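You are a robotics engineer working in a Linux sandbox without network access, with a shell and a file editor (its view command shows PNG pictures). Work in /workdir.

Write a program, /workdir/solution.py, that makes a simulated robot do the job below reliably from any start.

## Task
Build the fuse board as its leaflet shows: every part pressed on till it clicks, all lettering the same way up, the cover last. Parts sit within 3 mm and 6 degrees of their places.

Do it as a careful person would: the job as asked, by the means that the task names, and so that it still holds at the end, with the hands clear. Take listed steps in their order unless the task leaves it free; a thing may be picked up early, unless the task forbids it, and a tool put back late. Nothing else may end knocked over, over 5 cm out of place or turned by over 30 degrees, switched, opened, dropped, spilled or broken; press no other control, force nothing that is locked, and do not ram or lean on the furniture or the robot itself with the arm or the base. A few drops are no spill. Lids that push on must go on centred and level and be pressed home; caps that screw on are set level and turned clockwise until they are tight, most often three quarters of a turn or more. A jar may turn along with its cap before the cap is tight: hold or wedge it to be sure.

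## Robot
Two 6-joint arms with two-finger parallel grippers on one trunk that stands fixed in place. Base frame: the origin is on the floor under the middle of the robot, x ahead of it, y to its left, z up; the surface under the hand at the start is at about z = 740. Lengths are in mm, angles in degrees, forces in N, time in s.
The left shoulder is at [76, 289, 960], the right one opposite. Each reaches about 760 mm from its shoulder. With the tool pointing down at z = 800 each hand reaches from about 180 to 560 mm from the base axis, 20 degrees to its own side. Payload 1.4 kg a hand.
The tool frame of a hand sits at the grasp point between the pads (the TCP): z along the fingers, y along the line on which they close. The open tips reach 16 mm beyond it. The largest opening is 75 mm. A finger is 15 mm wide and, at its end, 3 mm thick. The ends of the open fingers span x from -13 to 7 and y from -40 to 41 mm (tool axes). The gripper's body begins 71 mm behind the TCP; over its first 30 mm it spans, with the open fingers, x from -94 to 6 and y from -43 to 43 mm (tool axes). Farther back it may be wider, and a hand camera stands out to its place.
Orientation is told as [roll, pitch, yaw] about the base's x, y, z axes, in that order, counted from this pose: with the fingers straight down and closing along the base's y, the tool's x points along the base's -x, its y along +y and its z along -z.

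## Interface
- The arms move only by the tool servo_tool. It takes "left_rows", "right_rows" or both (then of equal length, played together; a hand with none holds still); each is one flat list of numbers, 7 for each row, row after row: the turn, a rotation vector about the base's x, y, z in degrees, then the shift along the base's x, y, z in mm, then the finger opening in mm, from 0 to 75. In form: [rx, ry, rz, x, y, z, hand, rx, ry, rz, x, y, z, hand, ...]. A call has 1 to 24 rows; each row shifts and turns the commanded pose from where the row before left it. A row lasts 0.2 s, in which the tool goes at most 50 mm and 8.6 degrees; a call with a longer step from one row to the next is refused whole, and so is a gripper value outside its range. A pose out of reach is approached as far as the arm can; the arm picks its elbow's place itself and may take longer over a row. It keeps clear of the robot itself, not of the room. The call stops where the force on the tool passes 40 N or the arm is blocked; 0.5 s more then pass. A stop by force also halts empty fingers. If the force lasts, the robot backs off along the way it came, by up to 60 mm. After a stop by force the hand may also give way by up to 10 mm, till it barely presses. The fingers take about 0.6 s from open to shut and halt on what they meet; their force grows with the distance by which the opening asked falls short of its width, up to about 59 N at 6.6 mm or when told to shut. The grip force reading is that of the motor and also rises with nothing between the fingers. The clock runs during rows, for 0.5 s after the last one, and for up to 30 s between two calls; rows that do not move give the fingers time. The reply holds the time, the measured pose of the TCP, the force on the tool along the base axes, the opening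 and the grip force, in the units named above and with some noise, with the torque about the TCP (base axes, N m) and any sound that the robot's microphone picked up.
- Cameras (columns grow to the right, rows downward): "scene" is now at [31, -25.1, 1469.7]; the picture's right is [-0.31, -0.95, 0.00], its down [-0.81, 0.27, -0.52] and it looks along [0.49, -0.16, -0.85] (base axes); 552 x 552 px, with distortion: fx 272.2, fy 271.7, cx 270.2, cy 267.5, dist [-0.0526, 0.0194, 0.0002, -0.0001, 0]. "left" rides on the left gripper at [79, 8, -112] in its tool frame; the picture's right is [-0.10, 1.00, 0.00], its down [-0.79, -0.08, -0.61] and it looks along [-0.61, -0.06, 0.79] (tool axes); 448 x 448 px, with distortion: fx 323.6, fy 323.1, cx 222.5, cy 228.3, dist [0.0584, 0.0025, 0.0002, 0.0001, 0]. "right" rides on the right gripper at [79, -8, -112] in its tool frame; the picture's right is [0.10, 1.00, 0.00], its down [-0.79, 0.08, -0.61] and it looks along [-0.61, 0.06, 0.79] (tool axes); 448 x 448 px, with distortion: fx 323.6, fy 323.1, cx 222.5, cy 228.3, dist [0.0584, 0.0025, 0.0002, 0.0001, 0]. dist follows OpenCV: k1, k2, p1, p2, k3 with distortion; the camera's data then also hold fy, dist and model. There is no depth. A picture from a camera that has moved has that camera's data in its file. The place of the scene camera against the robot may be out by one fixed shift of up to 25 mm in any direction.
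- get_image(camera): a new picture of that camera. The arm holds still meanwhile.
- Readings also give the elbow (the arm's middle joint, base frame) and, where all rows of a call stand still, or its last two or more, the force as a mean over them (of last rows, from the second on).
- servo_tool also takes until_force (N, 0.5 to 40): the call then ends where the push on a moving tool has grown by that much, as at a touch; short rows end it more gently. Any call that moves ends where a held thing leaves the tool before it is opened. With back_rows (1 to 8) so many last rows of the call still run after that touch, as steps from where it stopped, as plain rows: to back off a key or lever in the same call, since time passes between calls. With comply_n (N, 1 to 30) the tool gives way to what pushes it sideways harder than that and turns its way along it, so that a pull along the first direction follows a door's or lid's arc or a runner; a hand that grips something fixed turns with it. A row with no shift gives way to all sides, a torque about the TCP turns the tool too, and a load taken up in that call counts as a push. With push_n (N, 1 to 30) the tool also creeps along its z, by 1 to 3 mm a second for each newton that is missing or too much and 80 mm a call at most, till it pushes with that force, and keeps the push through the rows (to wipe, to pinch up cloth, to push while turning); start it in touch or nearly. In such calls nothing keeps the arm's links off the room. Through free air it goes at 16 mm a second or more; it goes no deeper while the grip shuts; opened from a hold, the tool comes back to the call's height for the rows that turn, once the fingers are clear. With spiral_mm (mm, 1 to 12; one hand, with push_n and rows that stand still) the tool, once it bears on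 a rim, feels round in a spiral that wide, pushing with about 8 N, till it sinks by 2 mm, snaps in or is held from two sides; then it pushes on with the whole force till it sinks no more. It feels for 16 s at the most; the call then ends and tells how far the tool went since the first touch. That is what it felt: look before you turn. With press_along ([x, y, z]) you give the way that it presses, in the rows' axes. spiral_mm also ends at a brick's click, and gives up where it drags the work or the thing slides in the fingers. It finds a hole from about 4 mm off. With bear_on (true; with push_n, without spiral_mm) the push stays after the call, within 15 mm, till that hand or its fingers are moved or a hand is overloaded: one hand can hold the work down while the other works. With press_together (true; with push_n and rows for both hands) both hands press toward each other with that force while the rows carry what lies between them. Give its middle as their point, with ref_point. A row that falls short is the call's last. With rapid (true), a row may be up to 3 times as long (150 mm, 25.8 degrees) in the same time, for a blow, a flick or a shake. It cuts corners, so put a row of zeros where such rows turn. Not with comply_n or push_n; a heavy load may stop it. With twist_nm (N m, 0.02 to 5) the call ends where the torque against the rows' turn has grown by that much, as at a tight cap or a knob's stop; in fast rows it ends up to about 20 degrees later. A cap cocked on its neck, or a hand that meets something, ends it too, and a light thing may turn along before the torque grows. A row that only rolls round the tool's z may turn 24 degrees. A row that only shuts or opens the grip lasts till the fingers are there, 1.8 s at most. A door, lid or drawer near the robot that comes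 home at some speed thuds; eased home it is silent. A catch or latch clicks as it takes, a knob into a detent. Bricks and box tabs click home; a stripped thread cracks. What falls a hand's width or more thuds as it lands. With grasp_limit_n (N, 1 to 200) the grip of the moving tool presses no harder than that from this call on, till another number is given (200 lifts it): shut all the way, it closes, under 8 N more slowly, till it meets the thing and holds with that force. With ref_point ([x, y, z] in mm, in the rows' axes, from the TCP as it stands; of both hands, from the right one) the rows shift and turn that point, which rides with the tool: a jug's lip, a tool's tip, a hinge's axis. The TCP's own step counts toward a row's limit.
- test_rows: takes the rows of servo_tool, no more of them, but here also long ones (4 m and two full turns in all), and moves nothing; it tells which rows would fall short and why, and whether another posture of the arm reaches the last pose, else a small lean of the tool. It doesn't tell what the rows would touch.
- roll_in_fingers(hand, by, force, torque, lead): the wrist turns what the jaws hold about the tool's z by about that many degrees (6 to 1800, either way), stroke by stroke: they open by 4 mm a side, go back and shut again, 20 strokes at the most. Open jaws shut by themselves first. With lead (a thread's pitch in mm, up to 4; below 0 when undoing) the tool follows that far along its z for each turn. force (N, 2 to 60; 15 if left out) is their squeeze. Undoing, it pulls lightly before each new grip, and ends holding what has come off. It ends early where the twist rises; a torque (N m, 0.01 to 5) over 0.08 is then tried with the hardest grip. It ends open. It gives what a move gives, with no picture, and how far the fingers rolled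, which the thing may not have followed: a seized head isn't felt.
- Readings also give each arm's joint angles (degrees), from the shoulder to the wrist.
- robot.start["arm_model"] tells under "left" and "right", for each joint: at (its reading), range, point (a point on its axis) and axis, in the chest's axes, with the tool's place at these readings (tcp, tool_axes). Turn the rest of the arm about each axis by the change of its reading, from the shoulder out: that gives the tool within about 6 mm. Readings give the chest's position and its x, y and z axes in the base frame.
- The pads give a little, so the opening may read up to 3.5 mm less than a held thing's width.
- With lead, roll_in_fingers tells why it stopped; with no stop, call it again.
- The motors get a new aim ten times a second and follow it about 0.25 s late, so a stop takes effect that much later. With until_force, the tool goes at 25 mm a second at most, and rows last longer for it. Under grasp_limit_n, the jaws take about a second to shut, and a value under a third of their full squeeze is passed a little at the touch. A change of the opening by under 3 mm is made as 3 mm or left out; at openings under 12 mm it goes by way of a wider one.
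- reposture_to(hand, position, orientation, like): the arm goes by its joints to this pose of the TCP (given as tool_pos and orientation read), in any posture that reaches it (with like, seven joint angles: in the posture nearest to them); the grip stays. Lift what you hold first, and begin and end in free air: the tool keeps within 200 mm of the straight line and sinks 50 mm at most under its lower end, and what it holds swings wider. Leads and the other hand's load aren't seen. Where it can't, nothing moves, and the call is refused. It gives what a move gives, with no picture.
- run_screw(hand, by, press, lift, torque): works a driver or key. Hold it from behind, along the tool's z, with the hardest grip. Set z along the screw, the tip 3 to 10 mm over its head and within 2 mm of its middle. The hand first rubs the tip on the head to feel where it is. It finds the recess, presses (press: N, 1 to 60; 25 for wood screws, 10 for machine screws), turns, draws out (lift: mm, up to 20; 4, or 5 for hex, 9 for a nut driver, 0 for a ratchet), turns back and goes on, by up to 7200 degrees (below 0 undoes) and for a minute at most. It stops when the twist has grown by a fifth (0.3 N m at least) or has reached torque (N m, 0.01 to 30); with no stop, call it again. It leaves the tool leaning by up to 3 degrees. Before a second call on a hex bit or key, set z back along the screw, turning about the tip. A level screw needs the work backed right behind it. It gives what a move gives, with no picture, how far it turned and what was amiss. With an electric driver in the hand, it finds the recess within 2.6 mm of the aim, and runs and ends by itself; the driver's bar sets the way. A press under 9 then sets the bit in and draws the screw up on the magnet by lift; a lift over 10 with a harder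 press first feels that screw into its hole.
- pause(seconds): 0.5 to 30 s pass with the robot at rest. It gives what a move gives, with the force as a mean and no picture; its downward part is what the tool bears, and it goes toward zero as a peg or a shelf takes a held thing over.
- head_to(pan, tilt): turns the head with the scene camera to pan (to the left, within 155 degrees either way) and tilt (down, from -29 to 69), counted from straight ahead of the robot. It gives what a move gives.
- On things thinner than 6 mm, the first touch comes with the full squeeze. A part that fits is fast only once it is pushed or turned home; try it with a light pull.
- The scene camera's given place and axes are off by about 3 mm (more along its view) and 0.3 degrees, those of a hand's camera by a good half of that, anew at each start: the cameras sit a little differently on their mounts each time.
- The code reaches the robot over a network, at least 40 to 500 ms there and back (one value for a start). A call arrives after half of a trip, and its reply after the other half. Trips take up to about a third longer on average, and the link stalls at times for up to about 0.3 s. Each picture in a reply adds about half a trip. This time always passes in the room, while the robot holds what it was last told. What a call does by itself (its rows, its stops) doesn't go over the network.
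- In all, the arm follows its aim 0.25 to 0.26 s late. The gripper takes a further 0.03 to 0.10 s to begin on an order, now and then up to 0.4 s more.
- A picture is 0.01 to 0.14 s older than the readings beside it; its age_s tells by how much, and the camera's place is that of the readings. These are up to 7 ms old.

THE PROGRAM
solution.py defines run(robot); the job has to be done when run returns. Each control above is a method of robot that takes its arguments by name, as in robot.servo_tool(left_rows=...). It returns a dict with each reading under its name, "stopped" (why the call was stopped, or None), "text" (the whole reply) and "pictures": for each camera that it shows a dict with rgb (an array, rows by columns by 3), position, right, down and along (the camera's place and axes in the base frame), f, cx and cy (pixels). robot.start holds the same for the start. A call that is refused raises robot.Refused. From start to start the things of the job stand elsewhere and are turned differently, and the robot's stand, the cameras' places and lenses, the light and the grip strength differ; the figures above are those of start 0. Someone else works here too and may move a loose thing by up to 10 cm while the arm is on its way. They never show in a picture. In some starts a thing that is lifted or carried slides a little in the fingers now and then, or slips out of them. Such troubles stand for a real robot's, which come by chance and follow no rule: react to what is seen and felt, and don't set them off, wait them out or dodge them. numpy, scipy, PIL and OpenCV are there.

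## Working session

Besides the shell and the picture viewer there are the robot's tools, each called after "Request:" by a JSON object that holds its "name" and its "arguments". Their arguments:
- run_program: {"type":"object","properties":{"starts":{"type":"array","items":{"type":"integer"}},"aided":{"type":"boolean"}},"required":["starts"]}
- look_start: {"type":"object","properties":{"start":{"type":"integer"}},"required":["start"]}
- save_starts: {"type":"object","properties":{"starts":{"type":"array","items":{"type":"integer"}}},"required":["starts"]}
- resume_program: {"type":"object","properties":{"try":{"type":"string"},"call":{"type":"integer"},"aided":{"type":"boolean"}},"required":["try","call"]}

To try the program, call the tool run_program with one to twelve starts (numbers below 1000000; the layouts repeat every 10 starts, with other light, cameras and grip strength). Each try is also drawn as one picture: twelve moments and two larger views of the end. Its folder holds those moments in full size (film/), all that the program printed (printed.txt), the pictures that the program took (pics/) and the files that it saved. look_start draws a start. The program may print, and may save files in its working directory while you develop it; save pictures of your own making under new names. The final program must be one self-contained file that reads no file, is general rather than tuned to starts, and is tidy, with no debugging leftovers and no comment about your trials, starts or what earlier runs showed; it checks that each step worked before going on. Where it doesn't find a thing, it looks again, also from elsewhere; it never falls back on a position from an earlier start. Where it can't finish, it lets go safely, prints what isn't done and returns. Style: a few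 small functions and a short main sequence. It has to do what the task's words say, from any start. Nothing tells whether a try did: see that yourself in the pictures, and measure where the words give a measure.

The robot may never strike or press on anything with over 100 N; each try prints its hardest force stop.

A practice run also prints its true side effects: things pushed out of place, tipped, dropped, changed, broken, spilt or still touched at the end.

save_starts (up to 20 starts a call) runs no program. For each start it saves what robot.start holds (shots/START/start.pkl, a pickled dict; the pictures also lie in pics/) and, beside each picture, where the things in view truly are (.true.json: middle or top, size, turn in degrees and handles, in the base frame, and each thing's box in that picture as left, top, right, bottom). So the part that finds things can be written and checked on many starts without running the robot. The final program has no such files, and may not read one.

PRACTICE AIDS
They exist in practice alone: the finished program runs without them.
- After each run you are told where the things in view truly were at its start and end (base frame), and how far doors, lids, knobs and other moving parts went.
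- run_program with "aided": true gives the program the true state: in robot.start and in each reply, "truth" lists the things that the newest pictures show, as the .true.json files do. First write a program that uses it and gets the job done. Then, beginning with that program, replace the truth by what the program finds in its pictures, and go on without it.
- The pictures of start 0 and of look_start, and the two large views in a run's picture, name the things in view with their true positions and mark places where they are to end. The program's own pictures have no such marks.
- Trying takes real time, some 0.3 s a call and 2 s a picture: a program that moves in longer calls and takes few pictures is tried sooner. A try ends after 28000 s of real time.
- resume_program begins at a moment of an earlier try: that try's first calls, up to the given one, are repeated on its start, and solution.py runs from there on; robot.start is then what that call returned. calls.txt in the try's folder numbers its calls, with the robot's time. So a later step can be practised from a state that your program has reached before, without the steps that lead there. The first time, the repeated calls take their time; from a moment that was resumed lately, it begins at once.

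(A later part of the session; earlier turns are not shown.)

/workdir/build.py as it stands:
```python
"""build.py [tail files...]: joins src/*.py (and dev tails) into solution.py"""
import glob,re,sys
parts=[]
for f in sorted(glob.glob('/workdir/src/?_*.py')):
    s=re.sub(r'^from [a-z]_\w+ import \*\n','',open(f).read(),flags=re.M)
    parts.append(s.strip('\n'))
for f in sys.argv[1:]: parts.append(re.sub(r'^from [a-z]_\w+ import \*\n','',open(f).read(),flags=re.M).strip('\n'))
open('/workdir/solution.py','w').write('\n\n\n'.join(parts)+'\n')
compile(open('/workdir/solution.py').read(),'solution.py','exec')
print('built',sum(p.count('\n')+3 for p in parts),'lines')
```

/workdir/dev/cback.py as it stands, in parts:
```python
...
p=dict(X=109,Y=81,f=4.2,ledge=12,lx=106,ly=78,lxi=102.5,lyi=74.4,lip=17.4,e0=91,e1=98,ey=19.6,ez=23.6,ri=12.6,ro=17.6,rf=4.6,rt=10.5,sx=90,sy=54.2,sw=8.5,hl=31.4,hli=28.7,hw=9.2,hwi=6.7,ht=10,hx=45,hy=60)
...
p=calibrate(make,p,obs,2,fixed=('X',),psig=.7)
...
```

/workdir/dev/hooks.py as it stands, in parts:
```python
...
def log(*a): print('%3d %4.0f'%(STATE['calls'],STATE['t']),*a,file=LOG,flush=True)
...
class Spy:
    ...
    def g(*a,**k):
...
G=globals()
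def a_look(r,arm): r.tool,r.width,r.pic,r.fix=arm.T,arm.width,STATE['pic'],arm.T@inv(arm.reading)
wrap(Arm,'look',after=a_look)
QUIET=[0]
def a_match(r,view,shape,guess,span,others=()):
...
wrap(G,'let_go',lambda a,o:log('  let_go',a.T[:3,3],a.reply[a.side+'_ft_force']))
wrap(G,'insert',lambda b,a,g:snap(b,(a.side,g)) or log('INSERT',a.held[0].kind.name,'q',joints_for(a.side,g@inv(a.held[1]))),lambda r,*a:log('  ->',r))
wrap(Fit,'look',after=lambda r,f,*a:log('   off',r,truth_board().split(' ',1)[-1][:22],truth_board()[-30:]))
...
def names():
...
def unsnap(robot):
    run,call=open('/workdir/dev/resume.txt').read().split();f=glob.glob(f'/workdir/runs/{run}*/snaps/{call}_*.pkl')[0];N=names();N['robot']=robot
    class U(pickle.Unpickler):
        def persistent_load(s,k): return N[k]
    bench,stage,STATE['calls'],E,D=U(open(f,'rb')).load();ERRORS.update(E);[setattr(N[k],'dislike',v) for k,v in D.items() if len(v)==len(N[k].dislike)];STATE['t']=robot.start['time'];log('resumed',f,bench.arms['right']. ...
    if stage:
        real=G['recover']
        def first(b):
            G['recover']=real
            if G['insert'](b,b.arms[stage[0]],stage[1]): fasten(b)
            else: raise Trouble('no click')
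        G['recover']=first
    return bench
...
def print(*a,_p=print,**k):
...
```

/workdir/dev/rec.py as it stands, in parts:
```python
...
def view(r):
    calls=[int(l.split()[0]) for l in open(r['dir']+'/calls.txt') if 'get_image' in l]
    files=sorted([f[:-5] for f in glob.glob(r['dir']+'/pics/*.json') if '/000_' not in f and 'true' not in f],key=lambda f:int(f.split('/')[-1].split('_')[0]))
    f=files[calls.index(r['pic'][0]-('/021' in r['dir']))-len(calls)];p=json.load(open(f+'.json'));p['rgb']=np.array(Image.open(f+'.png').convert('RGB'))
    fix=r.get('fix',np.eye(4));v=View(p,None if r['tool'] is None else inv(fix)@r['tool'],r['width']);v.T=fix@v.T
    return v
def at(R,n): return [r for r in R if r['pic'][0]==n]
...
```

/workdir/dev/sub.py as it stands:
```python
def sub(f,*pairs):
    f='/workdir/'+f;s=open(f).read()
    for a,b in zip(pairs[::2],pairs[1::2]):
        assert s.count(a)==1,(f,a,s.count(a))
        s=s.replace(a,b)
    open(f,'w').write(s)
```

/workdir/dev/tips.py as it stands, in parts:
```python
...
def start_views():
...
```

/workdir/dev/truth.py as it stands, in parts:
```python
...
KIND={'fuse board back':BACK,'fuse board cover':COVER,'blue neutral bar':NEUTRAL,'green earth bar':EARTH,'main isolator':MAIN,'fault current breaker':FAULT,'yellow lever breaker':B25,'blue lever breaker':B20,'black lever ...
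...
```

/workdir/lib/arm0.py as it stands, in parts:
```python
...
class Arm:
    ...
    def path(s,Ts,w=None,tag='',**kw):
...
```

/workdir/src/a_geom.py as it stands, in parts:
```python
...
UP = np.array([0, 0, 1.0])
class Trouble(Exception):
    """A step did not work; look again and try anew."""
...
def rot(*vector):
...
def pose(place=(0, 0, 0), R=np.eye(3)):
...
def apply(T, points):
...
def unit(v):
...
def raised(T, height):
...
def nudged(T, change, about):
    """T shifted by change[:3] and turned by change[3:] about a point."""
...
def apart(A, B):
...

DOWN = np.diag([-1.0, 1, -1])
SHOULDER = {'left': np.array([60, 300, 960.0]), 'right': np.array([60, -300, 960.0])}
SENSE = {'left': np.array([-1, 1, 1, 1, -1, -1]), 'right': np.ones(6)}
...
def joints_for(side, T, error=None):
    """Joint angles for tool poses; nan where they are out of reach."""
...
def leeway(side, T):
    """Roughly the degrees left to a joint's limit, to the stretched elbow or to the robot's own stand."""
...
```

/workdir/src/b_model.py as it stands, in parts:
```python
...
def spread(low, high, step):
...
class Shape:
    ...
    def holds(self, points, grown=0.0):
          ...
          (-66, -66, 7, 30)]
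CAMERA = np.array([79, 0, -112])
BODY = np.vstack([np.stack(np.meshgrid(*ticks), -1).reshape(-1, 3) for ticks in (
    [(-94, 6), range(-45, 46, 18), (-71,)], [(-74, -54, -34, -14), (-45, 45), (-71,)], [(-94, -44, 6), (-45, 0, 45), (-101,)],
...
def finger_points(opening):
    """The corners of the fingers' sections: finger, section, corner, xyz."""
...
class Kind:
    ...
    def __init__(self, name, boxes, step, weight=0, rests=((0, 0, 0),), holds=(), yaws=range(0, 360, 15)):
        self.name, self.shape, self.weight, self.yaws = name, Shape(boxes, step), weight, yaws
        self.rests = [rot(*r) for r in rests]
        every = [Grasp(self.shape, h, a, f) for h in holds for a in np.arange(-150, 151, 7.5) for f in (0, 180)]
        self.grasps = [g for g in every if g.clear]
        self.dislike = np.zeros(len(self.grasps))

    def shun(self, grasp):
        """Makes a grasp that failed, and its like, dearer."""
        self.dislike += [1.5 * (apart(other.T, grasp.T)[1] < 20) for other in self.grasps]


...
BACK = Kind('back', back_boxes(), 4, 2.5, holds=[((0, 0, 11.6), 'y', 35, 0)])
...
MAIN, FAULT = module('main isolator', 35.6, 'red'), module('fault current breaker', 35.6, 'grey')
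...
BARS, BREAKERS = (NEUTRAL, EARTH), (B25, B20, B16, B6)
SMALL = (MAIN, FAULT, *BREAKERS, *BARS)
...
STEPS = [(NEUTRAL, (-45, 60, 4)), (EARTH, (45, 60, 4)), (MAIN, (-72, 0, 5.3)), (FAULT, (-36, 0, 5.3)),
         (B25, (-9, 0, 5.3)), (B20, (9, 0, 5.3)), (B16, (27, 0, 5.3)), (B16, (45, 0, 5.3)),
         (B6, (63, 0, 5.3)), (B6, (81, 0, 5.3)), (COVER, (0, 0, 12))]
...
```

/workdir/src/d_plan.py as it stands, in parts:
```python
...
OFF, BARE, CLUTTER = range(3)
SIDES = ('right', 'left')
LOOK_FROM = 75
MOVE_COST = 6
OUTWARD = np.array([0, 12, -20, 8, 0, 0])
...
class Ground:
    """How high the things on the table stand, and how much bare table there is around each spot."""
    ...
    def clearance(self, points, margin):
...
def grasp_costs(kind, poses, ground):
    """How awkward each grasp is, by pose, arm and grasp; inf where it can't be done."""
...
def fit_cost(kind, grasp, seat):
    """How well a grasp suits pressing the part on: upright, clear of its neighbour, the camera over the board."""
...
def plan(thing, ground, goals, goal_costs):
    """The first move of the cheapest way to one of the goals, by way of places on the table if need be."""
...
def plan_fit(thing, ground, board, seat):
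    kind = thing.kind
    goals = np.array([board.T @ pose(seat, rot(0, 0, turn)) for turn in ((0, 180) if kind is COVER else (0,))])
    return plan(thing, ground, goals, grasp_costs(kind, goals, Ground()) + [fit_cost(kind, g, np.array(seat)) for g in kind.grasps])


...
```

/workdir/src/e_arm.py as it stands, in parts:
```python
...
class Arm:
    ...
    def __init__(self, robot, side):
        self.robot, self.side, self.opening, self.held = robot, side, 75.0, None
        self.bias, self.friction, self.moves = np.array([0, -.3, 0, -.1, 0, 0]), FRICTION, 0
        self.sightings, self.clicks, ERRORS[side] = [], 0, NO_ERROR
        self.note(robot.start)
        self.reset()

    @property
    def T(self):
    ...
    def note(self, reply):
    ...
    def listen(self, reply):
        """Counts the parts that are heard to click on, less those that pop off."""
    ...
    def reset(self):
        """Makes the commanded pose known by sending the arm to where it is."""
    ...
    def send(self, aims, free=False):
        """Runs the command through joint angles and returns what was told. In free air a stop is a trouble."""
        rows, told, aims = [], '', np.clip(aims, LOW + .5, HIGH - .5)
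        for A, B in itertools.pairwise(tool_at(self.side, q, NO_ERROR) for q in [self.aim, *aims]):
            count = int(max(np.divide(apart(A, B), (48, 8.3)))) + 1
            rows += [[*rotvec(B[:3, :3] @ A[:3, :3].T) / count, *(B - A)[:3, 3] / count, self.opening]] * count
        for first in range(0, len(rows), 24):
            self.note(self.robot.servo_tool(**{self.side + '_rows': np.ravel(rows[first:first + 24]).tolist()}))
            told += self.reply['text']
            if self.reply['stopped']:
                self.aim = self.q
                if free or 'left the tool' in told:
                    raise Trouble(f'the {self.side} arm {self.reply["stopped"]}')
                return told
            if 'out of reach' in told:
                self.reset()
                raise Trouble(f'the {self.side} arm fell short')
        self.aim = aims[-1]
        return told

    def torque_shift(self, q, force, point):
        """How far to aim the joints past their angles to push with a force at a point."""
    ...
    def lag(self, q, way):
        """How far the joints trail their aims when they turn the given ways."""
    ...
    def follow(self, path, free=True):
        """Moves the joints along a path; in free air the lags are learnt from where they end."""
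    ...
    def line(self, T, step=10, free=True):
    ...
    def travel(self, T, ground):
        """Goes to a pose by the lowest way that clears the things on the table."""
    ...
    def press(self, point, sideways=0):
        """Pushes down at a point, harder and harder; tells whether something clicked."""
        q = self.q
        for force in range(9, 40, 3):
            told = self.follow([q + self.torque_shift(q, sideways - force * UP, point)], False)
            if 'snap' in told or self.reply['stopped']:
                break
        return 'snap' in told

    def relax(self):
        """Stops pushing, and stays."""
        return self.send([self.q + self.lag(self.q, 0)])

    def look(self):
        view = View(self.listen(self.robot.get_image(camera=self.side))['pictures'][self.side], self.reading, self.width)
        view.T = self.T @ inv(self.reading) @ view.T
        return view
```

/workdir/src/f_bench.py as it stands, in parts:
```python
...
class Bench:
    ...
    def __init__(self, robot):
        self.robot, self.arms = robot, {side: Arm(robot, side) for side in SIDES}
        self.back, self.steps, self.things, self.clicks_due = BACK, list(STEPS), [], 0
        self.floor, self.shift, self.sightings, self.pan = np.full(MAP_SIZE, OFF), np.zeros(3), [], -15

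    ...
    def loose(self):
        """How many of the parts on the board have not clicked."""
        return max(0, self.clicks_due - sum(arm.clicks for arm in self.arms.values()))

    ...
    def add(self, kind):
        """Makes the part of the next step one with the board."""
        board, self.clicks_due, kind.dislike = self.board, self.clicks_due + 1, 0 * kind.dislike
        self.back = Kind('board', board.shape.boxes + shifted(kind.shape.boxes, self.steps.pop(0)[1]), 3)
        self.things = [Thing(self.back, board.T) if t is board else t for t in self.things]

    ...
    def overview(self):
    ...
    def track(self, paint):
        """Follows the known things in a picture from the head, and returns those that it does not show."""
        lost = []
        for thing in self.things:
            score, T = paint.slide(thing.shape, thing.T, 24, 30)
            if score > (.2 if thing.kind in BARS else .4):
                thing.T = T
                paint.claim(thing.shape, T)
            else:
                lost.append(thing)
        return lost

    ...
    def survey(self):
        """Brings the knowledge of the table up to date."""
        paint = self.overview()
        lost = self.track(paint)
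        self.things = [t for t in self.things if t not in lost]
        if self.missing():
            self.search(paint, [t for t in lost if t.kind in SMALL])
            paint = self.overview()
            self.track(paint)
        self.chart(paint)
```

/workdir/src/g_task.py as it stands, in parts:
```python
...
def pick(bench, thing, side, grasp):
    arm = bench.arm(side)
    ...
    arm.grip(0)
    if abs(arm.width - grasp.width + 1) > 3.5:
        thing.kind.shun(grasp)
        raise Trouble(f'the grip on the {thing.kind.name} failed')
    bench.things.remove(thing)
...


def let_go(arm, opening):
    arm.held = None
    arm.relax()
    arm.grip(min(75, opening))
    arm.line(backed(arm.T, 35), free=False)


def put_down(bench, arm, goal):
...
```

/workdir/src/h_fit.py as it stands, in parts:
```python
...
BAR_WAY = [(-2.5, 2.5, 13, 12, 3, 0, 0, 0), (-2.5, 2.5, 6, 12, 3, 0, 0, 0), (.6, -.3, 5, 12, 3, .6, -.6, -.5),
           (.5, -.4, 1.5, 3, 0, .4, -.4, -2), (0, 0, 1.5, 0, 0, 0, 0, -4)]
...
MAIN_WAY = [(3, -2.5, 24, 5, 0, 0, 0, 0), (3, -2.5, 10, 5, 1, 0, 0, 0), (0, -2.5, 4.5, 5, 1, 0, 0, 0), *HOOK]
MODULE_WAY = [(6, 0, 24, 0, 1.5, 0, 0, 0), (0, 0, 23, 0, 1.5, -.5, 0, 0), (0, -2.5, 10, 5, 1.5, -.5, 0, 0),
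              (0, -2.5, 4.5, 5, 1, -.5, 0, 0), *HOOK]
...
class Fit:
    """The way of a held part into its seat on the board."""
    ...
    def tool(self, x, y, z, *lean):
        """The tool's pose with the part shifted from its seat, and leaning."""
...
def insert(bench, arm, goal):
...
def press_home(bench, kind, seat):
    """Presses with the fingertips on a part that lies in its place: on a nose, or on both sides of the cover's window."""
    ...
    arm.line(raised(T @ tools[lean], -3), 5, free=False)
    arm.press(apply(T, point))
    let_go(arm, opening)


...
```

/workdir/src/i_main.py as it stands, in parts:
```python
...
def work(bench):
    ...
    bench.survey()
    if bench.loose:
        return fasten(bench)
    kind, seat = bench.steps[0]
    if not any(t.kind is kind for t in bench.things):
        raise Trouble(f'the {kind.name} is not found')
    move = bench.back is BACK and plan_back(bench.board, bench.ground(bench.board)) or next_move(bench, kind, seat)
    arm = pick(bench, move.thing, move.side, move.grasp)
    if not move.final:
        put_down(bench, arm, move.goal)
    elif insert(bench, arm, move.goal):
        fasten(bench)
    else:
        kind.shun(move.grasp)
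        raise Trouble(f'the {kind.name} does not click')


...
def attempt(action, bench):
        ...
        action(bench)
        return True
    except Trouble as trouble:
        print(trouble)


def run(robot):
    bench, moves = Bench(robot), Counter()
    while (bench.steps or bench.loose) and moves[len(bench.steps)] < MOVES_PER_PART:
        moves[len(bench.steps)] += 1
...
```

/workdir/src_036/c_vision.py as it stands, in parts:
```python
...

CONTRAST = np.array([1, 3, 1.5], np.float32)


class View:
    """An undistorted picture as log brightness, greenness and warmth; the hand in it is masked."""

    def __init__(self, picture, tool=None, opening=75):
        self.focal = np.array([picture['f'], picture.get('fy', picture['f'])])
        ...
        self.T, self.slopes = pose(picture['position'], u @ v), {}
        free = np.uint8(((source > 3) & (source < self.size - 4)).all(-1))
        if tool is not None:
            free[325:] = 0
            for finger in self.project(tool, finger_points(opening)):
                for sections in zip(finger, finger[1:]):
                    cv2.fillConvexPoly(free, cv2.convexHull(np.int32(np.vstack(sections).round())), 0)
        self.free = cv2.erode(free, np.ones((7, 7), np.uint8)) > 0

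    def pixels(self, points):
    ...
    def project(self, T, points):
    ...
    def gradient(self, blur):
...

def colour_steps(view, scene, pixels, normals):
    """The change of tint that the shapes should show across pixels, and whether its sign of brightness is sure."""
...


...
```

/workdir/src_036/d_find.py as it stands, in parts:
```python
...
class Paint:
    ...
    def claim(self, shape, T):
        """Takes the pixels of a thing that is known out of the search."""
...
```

View /workdir/m.png

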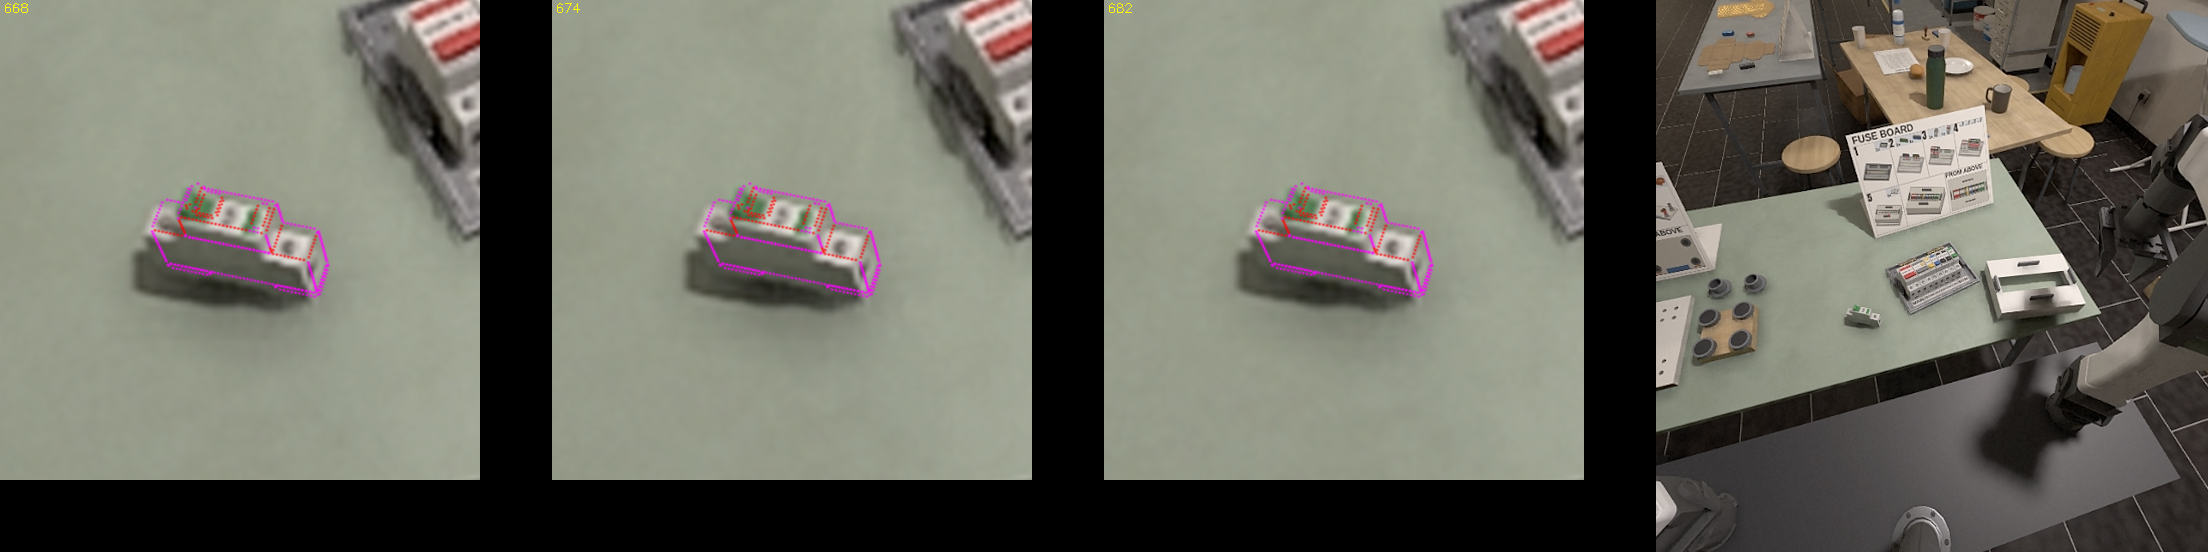

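```bash
cd /workdir; rm -rf src_038; cp -r src src_038; python3 - <<'E'
import sys;sys.path.insert(0,'dev')
from sub import sub
sub('src/b_model.py','''CAMERA = np.array([79, 0, -112])
''','''# The corners of a fingertip's outline as its hand's camera sees it: x, thickness, z.
TIP = np.array([(7, 11.2, -24), (7, 5.5, -6), (6, 2.9, 15.5), (6, 0, 15.5), (-3.1, 0, 16), (-8.2, 0, 12), (-23.5, 0, -8),
                (-34.1, 0, -26)])
CAMERA = np.array([79, 0, -112])
''','''        self.dislike = np.zeros(len(self.grasps))

    def shun(self, grasp):
        """Makes a grasp that failed, and its like, dearer."""
        self.dislike += [1.5 * (apart(other.T, grasp.T)[1] < 20) for other in self.grasps]
''','''        self.dislike = np.zeros((len(SIDES), len(self.grasps)))

    def shun(self, side, grasp):
        """Makes a grasp that failed, and its like, dearer."""
        self.dislike[SIDES.index(side)] += [1.5 * (apart(other.T, grasp.T)[1] < 20) for other in self.grasps]
''')
sub('src/a_geom.py',"DOWN = np.diag([-1.0, 1, -1])\n","SIDES = ('right', 'left')\nDOWN = np.diag([-1.0, 1, -1])\n")
sub('src/d_plan.py',"SIDES = ('right', 'left')\n","",
'''    return plan(thing, ground, goals, grasp_costs(kind, goals, Ground()) + [fit_cost(kind, g, np.array(seat)) for g in kind.grasps])
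''','''    costs = grasp_costs(kind, goals, Ground()) + [fit_cost(kind, g, np.array(seat)) for g in kind.grasps]
    above = raised(goals, 95)[:, None] @ np.array([g.T for g in kind.grasps])
    costs[np.stack([leeway(side, above) for side in SIDES], 1) < 2] = np.inf
    return plan(thing, ground, goals, costs)
''')
sub('src/c_vision.py','''    """An undistorted picture as log brightness, greenness and warmth; the hand in it is masked."""

    def __init__(self, picture, tool=None, opening=75):''','''    """An undistorted picture as log brightness, greenness and warmth."""

    def __init__(self, picture):''',
'''        free = np.uint8(((source > 3) & (source < self.size - 4)).all(-1))
        if tool is not None:
            free[325:] = 0
            for finger in self.project(tool, finger_points(opening)):
                for sections in zip(finger, finger[1:]):
                    cv2.fillConvexPoly(free, cv2.convexHull(np.int32(np.vstack(sections).round())), 0)
        self.free = cv2.erode(free, np.ones((7, 7), np.uint8)) > 0
''','''        self.free = ((source > 6) & (source < self.size - 7)).all(-1)

    def hide_hand(self, tool, opening):
        hand = np.zeros(self.free.shape, np.uint8)
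        hand[325:] = 1
        for finger in self.project(tool, finger_points(opening)):
            for sections in zip(finger, finger[1:]):
                cv2.fillConvexPoly(hand, cv2.convexHull(np.int32(np.vstack(sections).round())), 1)
        self.free, self.slopes = self.free & (cv2.dilate(hand, np.ones((7, 7))) == 0), {}
''','''CONTRAST = np.array([1, 3, 1.5], np.float32)
''','''CONTRAST = np.array([1, 3, 1.5], np.float32)
MOUNT_SHIFTS = spread(np.full(3, -6.25), np.full(3, 6.25), .5)
''','''def colour_steps(''','''def mount_votes(view, tool, opening):
    """For each shift of a hand's camera, how well the fingertips' outlines then lie on edges from dark to light."""
    corners = np.array([(TIP + (0, opening / 2, 0)) * (1, k, 1) for k in (-1, 1)])
    corners[0] = corners[0, ::-1]
    points = np.linspace(corners[:, :-1], corners[:, 1:], 9)
    normals = unit(np.diff(view.project(tool, points), axis=0)[::2]).reshape(-1, 2)[:, ::-1] * (-1, 1)
    pixels = np.float32(view.project(tool, points[1::2].reshape(-1, 3) - MOUNT_SHIFTS[:, None]))
    gx, gy = (cv2.remap(g[..., 0], pixels, None, cv2.INTER_LINEAR) for g in view.gradient(.8))
    return np.sqrt((gx * normals[:, 0] + gy * normals[:, 1]).clip(0) + .01).mean(1)


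def colour_steps(''')
sub('src/e_arm.py','''        self.note(robot.start)
        self.reset()
''','''        self.note(robot.start)
        self.mount = mount_votes(View(robot.start['pictures'][side]), self.reading, self.width) - norm(MOUNT_SHIFTS, axis=1) / 80
        self.reset()
''','''        view = View(self.listen(self.robot.get_image(camera=self.side))['pictures'][self.side], self.reading, self.width)
        view.T = self.T @ inv(self.reading) @ view.T
        return view
''','''        """A picture from the hand's camera, whose true place on the hand is learnt from the fingertips in it."""
        view = View(self.listen(self.robot.get_image(camera=self.side))['pictures'][self.side])
        if not self.held and self.width > 50:
            self.mount += mount_votes(view, self.reading, self.width)
        view.T = self.T @ pose(MOUNT_SHIFTS[self.mount.argmax()]) @ inv(self.reading) @ view.T
        view.hide_hand(self.T, self.width)
        return view
''','''            self.note(self.robot.servo_tool(**{self.side + '_rows': np.ravel(rows[first:first + 24]).tolist()}))
            told += self.reply['text']
            if self.reply['stopped']:
                self.aim = self.q
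                if free or 'left the tool' in told:
                    raise Trouble(f'the {self.side} arm {self.reply["stopped"]}')
                return told
            if 'out of reach' in told:
                self.reset()
                raise Trouble(f'the {self.side} arm fell short')
''','''            reply = self.robot.servo_tool(**{self.side + '_rows': np.ravel(rows[first:first + 24]).tolist()})
            told += reply['text']
            self.note(reply)
            if reply['stopped'] or 'out of reach' in told:
                self.reset()
                if free or 'left the tool' in told or not reply['stopped']:
                    raise Trouble(f'the {self.side} arm {reply["stopped"] or "fell short"}')
                return told
''',"""            if 'snap' in told or self.reply['stopped']:""","""            if 'snap' in told or 'stopped' in told:""",
'''        """Stops pushing, and stays."""
        return self.send([self.q + self.lag(self.q, 0)])
''','''        """Eases a push down to one that the joints' friction holds."""
        aim = self.q + self.lag(self.q, 0) + self.torque_shift(self.q, -3 * UP, self.T[:3, 3])
        self.send(np.linspace(self.aim, aim, 4)[1:])
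''')
sub('src/f_bench.py','''            if score > (.2 if thing.kind in BARS else .4):
                thing.T = T
                paint.claim(thing.shape, T)
''','''            if score > (.22 if thing.kind in SMALL else .45):
                thing.T = T
                paint.claim(thing.shape, T)
''','''            paint = self.overview()
            self.track(paint)
''','''            paint = self.overview()
            for thing in self.track(paint):
                paint.claim(thing.shape, thing.T)
''','''self.things, self.clicks_due = BACK, list(STEPS), [], 0''','''self.things, self.shut = BACK, list(STEPS), [], False''',
'''        return max(0, self.clicks_due - sum(arm.clicks for arm in self.arms.values()))''','''        return max(0, len(STEPS) - len(self.steps) - sum(arm.clicks for arm in self.arms.values()))''',
'''        board, self.clicks_due, kind.dislike = self.board, self.clicks_due + 1, 0 * kind.dislike''','''        board, kind.dislike = self.board, 0 * kind.dislike''')
sub('src/g_task.py','''        thing.kind.shun(grasp)
''','')
s=open('src/h_fit.py').read()
s=s[:s.index('    arm.press(apply(T, point))')]+'''    clicked = arm.press(apply(T, point))
    let_go(arm, opening)
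    return clicked


def fasten(bench):
    """Presses the parts on the rail again, the last one first, while a click is owed."""
    for kind, seat in STEPS[len(BARS):len(STEPS) - len(bench.steps)][::-1]:
        if bench.loose:
            press_home(bench, kind, seat)
'''
s=s.replace('''            return True
        arm.relax()
        arm.line(raised(arm.T, start[2] - 5), 5, False)
''','''            return
        arm.relax()
        arm.line(raised(arm.T, start[2] - 5), 5, False)
    raise Trouble(f'the {fit.kind.name} does not click')
''')
open('src/h_fit.py','w').write(s)
sub('src/i_main.py','''    if bench.loose:
        return fasten(bench)
    kind, seat = bench.steps[0]
''','''    if not bench.steps:
        bench.shut = press_home(bench, *STEPS[-1]) or not bench.loose
        return
    kind, seat = bench.steps[0]
''','''    arm = pick(bench, move.thing, move.side, move.grasp)
    if not move.final:
        put_down(bench, arm, move.goal)
    elif insert(bench, arm, move.goal):
        fasten(bench)
    else:
        kind.shun(move.grasp)
        raise Trouble(f'the {kind.name} does not click')
''','''    try:
        arm = pick(bench, move.thing, move.side, move.grasp)
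        (insert if move.final else put_down)(bench, arm, move.goal)
    except Trouble:
        move.thing.kind.shun(move.side, move.grasp)
        raise
    if move.final and bench.steps:
        fasten(bench)
''','''    while (bench.steps or bench.loose) and moves''','''    while not bench.shut and moves''')
E
grep -h "match board\|match back" runs/038*/log.txt | awk '{print $5}' | sort -n | awk '{a[NR]=$1} END {print NR, a[1],a[2],a[3],a[5],a[10],a[int(NR*.05)],a[int(NR*.25)],a[int(NR/2)]}'
cd dev; python3 - <<'E'
from tips import *
import time
for v in list(start_views())[:9]:
    t=time.time();m=mount_votes(v,v.tool,v.width);print(v.name,MOUNT_SHIFTS[m.argmax()],MOUNT_SHIFTS[(m-norm(MOUNT_SHIFTS,axis=1)/80).argmax()],m.max().round(2),np.median(m).round(2),round(time.time()-t,2))
E
```

```text
487 0.13 0.14 0.15 0.17 0.34 0.45 0.55 0.59
0l [-0.5  1.5  2.5] [-0.5  1.5  2.5] 0.55 0.18 0.11
0r [1.  0.5 0. ] [1.  0.5 0. ] 0.61 0.18 0.07
1l [-2.5 -0.5  2.5] [-2.5 -0.5  2. ] 0.53 0.19 0.06
1r [-0.5  0.5 -0.5] [-0.5  0.5 -0.5] 0.59 0.18 0.05
2l [-0.5  1.   0. ] [-0.5  1.   0. ] 0.58 0.19 0.06
2r [-1.5  1.   0. ] [-1.   1.  -0.5] 0.61 0.19 0.06
3l [ 0.5  1.  -2. ] [ 0.5  1.  -2. ] 0.62 0.18 0.06
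3r [ 0.5  0.5 -1.5] [ 0.5  0.5 -1.5] 0.61 0.18 0.06
4l [ 3.5 -0.5 -1. ] [ 3.  -0.5 -0.5] 0.5 0.16 0.06
```

```bash
cd /workdir; python3 - <<'E'
import sys;sys.path.insert(0,'dev')
from sub import sub
sub('dev/hooks.py',"def a_look(r,arm): r.tool,r.width,r.pic,r.fix=arm.T,arm.width,STATE['pic'],arm.T@inv(arm.reading)",
"""def a_look(r,arm):
    m=MOUNT_SHIFTS[arm.mount.argmax()];r.tool,r.width,r.pic,r.fix=arm.T,arm.width,STATE['pic'],arm.T@pose(m)@inv(arm.reading)
    if norm(m-STATE.get(arm.side,99))>.9: STATE[arm.side]=m;log('    mount',arm.side,m)""",
"""    run,call=open('/workdir/dev/resume.txt').read().split();f=glob.glob(f'/workdir/runs/{run}*/snaps/{call}_*.pkl')[0];N=names();N['robot']=robot
""","""    fs=[glob.glob(f'/workdir/runs/{run}*/snaps/{call}_*.pkl')[0] for run,call in (l.split() for l in open('/workdir/dev/resume.txt'))]
    f=min(fs,key=lambda f:abs(float(f[:-4].split('_')[-1])-robot.start['time']));N=names();N['robot']=robot
""","if len(v)==len(N[k].dislike)]","if v.shape==N[k].dislike.shape]",
"""    if stage:
        real""","""    bench.__dict__.setdefault('shut',False)
    for a in bench.arms.values(): a.__dict__.setdefault('mount',-norm(MOUNT_SHIFTS,axis=1)/80)
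    if stage:
        real""","""            if G['insert'](b,b.arms[stage[0]],stage[1]): fasten(b)
            else: raise Trouble('no click')
""","""            G['insert'](b,b.arms[stage[0]],stage[1])
""","lambda r,*a:log('  ->',r))","lambda r,*a:log('  -> True'))")
sub('dev/rec.py',"v=View(p,None if r['tool'] is None else inv(fix)@r['tool'],r['width']);v.T=fix@v.T\n","v=View(p);v.T=fix@v.T\n    if r['tool'] is not None: v.hide_hand(r['tool'],r['width'])\n")
E
cat > dev/x4.py <<'E'
def nine(way): return [tuple(r[:5])+(0,)+tuple(r[5:]) if len(r)==8 else r for r in way]
BV={'0':nine(BAR_WAY),
 'firm':nine([(-2.5,2.5,13,12,3,0,0,0),(-2.5,2.5,6,12,3,0,0,-1.2),(.6,-.3,5,12,3,1.2,-1.5,-1.2),(.5,-.4,1.5,3,0,.8,-1.2,-2),(0,0,1.5,0,0,0,0,-4)]),
 'wig':nine([(-2.5,2.5,13,15,4,0,0,0),(-2.5,2.5,6,15,4,0,0,-1),(.6,-.3,5,15,4,1,-1.2,-1),(.6,-.3,4,14,3,2,1,-1.2,-1.2),(.6,-.3,3,12,2,-2,1,-1.2,-1.4),(.5,-.4,1.5,3,0,.6,-1,-2),(0,0,1.5,0,0,0,0,-4)])}
H1=[(0,-3,3.5,5,1,-.5,0,-1),(0,.5,3.5,5,1,-.7,1.6,-1),(0,.3,1.5,0,.5,-.7,1.2,-2),(0,0,1.5,0,0,-.7,0,-5)]
H2=[(0,-3,3.5,5,1,-.7,0,-1.8),(0,.5,3.5,5,1,-1.5,2.5,-1.5),(0,.3,1.5,0,.5,-1.5,2,-2),(0,0,1.5,0,0,-1,0,-5)]
MV={'0':nine(MODULE_WAY),'firm':nine(MODULE_WAY[:2]+[(0,-3,10,5,1.5,-.5,0,0)]+H1),
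 'firm2':nine([(5,-2,24,3,1.5,0,0,0),(0,-2,23,3,1.5,-1,0,0),(0,-2,16,4,1.5,1.5,-1,0,0),(0,-3,10,5,1.5,-1.5,-.8,0,-.3)]+H2)}
AV={'0':nine(MAIN_WAY),'firm':nine(MAIN_WAY[:2]+H1),'firm2':nine(MAIN_WAY[:2]+H2)}
def tool9(fit,x,y,z,*lean): return fit.T@nudged(fit.seat,(x,y,z,*lean),fit.seat[:3,3])@inv(fit.arm.held[1])
def slide9(fit,way):
    path,side,point=[],fit.arm.side,(fit.T@fit.seat)[:3,3]
    for step in (step for a,b in itertools.pairwise(np.array(way,float)) for step in np.linspace(a,b,5)[1:]):
        q=joints_for(side,tool9(fit,*step[:6]));path.append(q+fit.arm.torque_shift(q,fit.T[:3,:3]@step[6:],point))
    return fit.arm.follow(path,False)
def truth_of(fit):
    B=[o for o in STATE['truth'] if o['name']=='fuse board back'][0];R=rot(0,0,B['yaw'])
    os=[((np.array(o['centre'])-B['centre'])@R-fit.seat[:3,3],o) for o in STATE['truth'] if KIND.get(o['name']) is fit.kind]
    d,o=min(os,key=lambda p:norm(p[0][:2]))
    return '%.1f %.1f %.0f y%d t%d B %d %d %d'%(d[0],d[1],o['foot_top_z'][0]-744,(o['yaw']-B['yaw']+180)%360-180,o['tilt'],B['centre'][0],B['centre'][1],B['yaw'])
_insert=insert;DONE=set()
def insert(bench,arm,goal):
    fit,ground=Fit(bench,arm,goal),bench.ground();n=len(STEPS)-len(bench.steps)
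    V,reps=(BV,3) if fit.kind in BARS else (AV,1) if fit.kind is MAIN else (MV,2 if n in(3,9) else 1 if n in (4,8) else 0)
    if reps and n not in DONE:
        DONE.add(n);start=fit.way[0,:5]
        above=start+(0,0,max(10,8-ground.clearance(apply(goal,arm.held[0].shape.rim),16)-start[2]),0,0)
        arm.travel(fit.tool(*above),ground);fit.look()
        for rep in range(reps):
            for name in np.random.default_rng(rep+STATE['calls']).permutation(list(V)):
                way=V[name];arm.line(tool9(fit,*np.add(way[0][:6],(0,0,12,0,0,0))));arm.line(tool9(fit,*way[0][:6]));a=fit.look()
                told=slide9(fit,way);b=fit.look();log('TRIAL',n,name,arm.side[0],'|',truth_of(fit),'|',a,b)
                if 'snap' in told:
                    bench.add(fit.kind);return let_go(arm,arm.width+10)
                arm.relax();arm.line(raised(arm.T,way[0][2]-3),5,False)
    _insert(bench,arm,goal)
E
python3 build.py dev/truth.py dev/x4.py dev/hooks.py
```

```text
built 1585 lines
```

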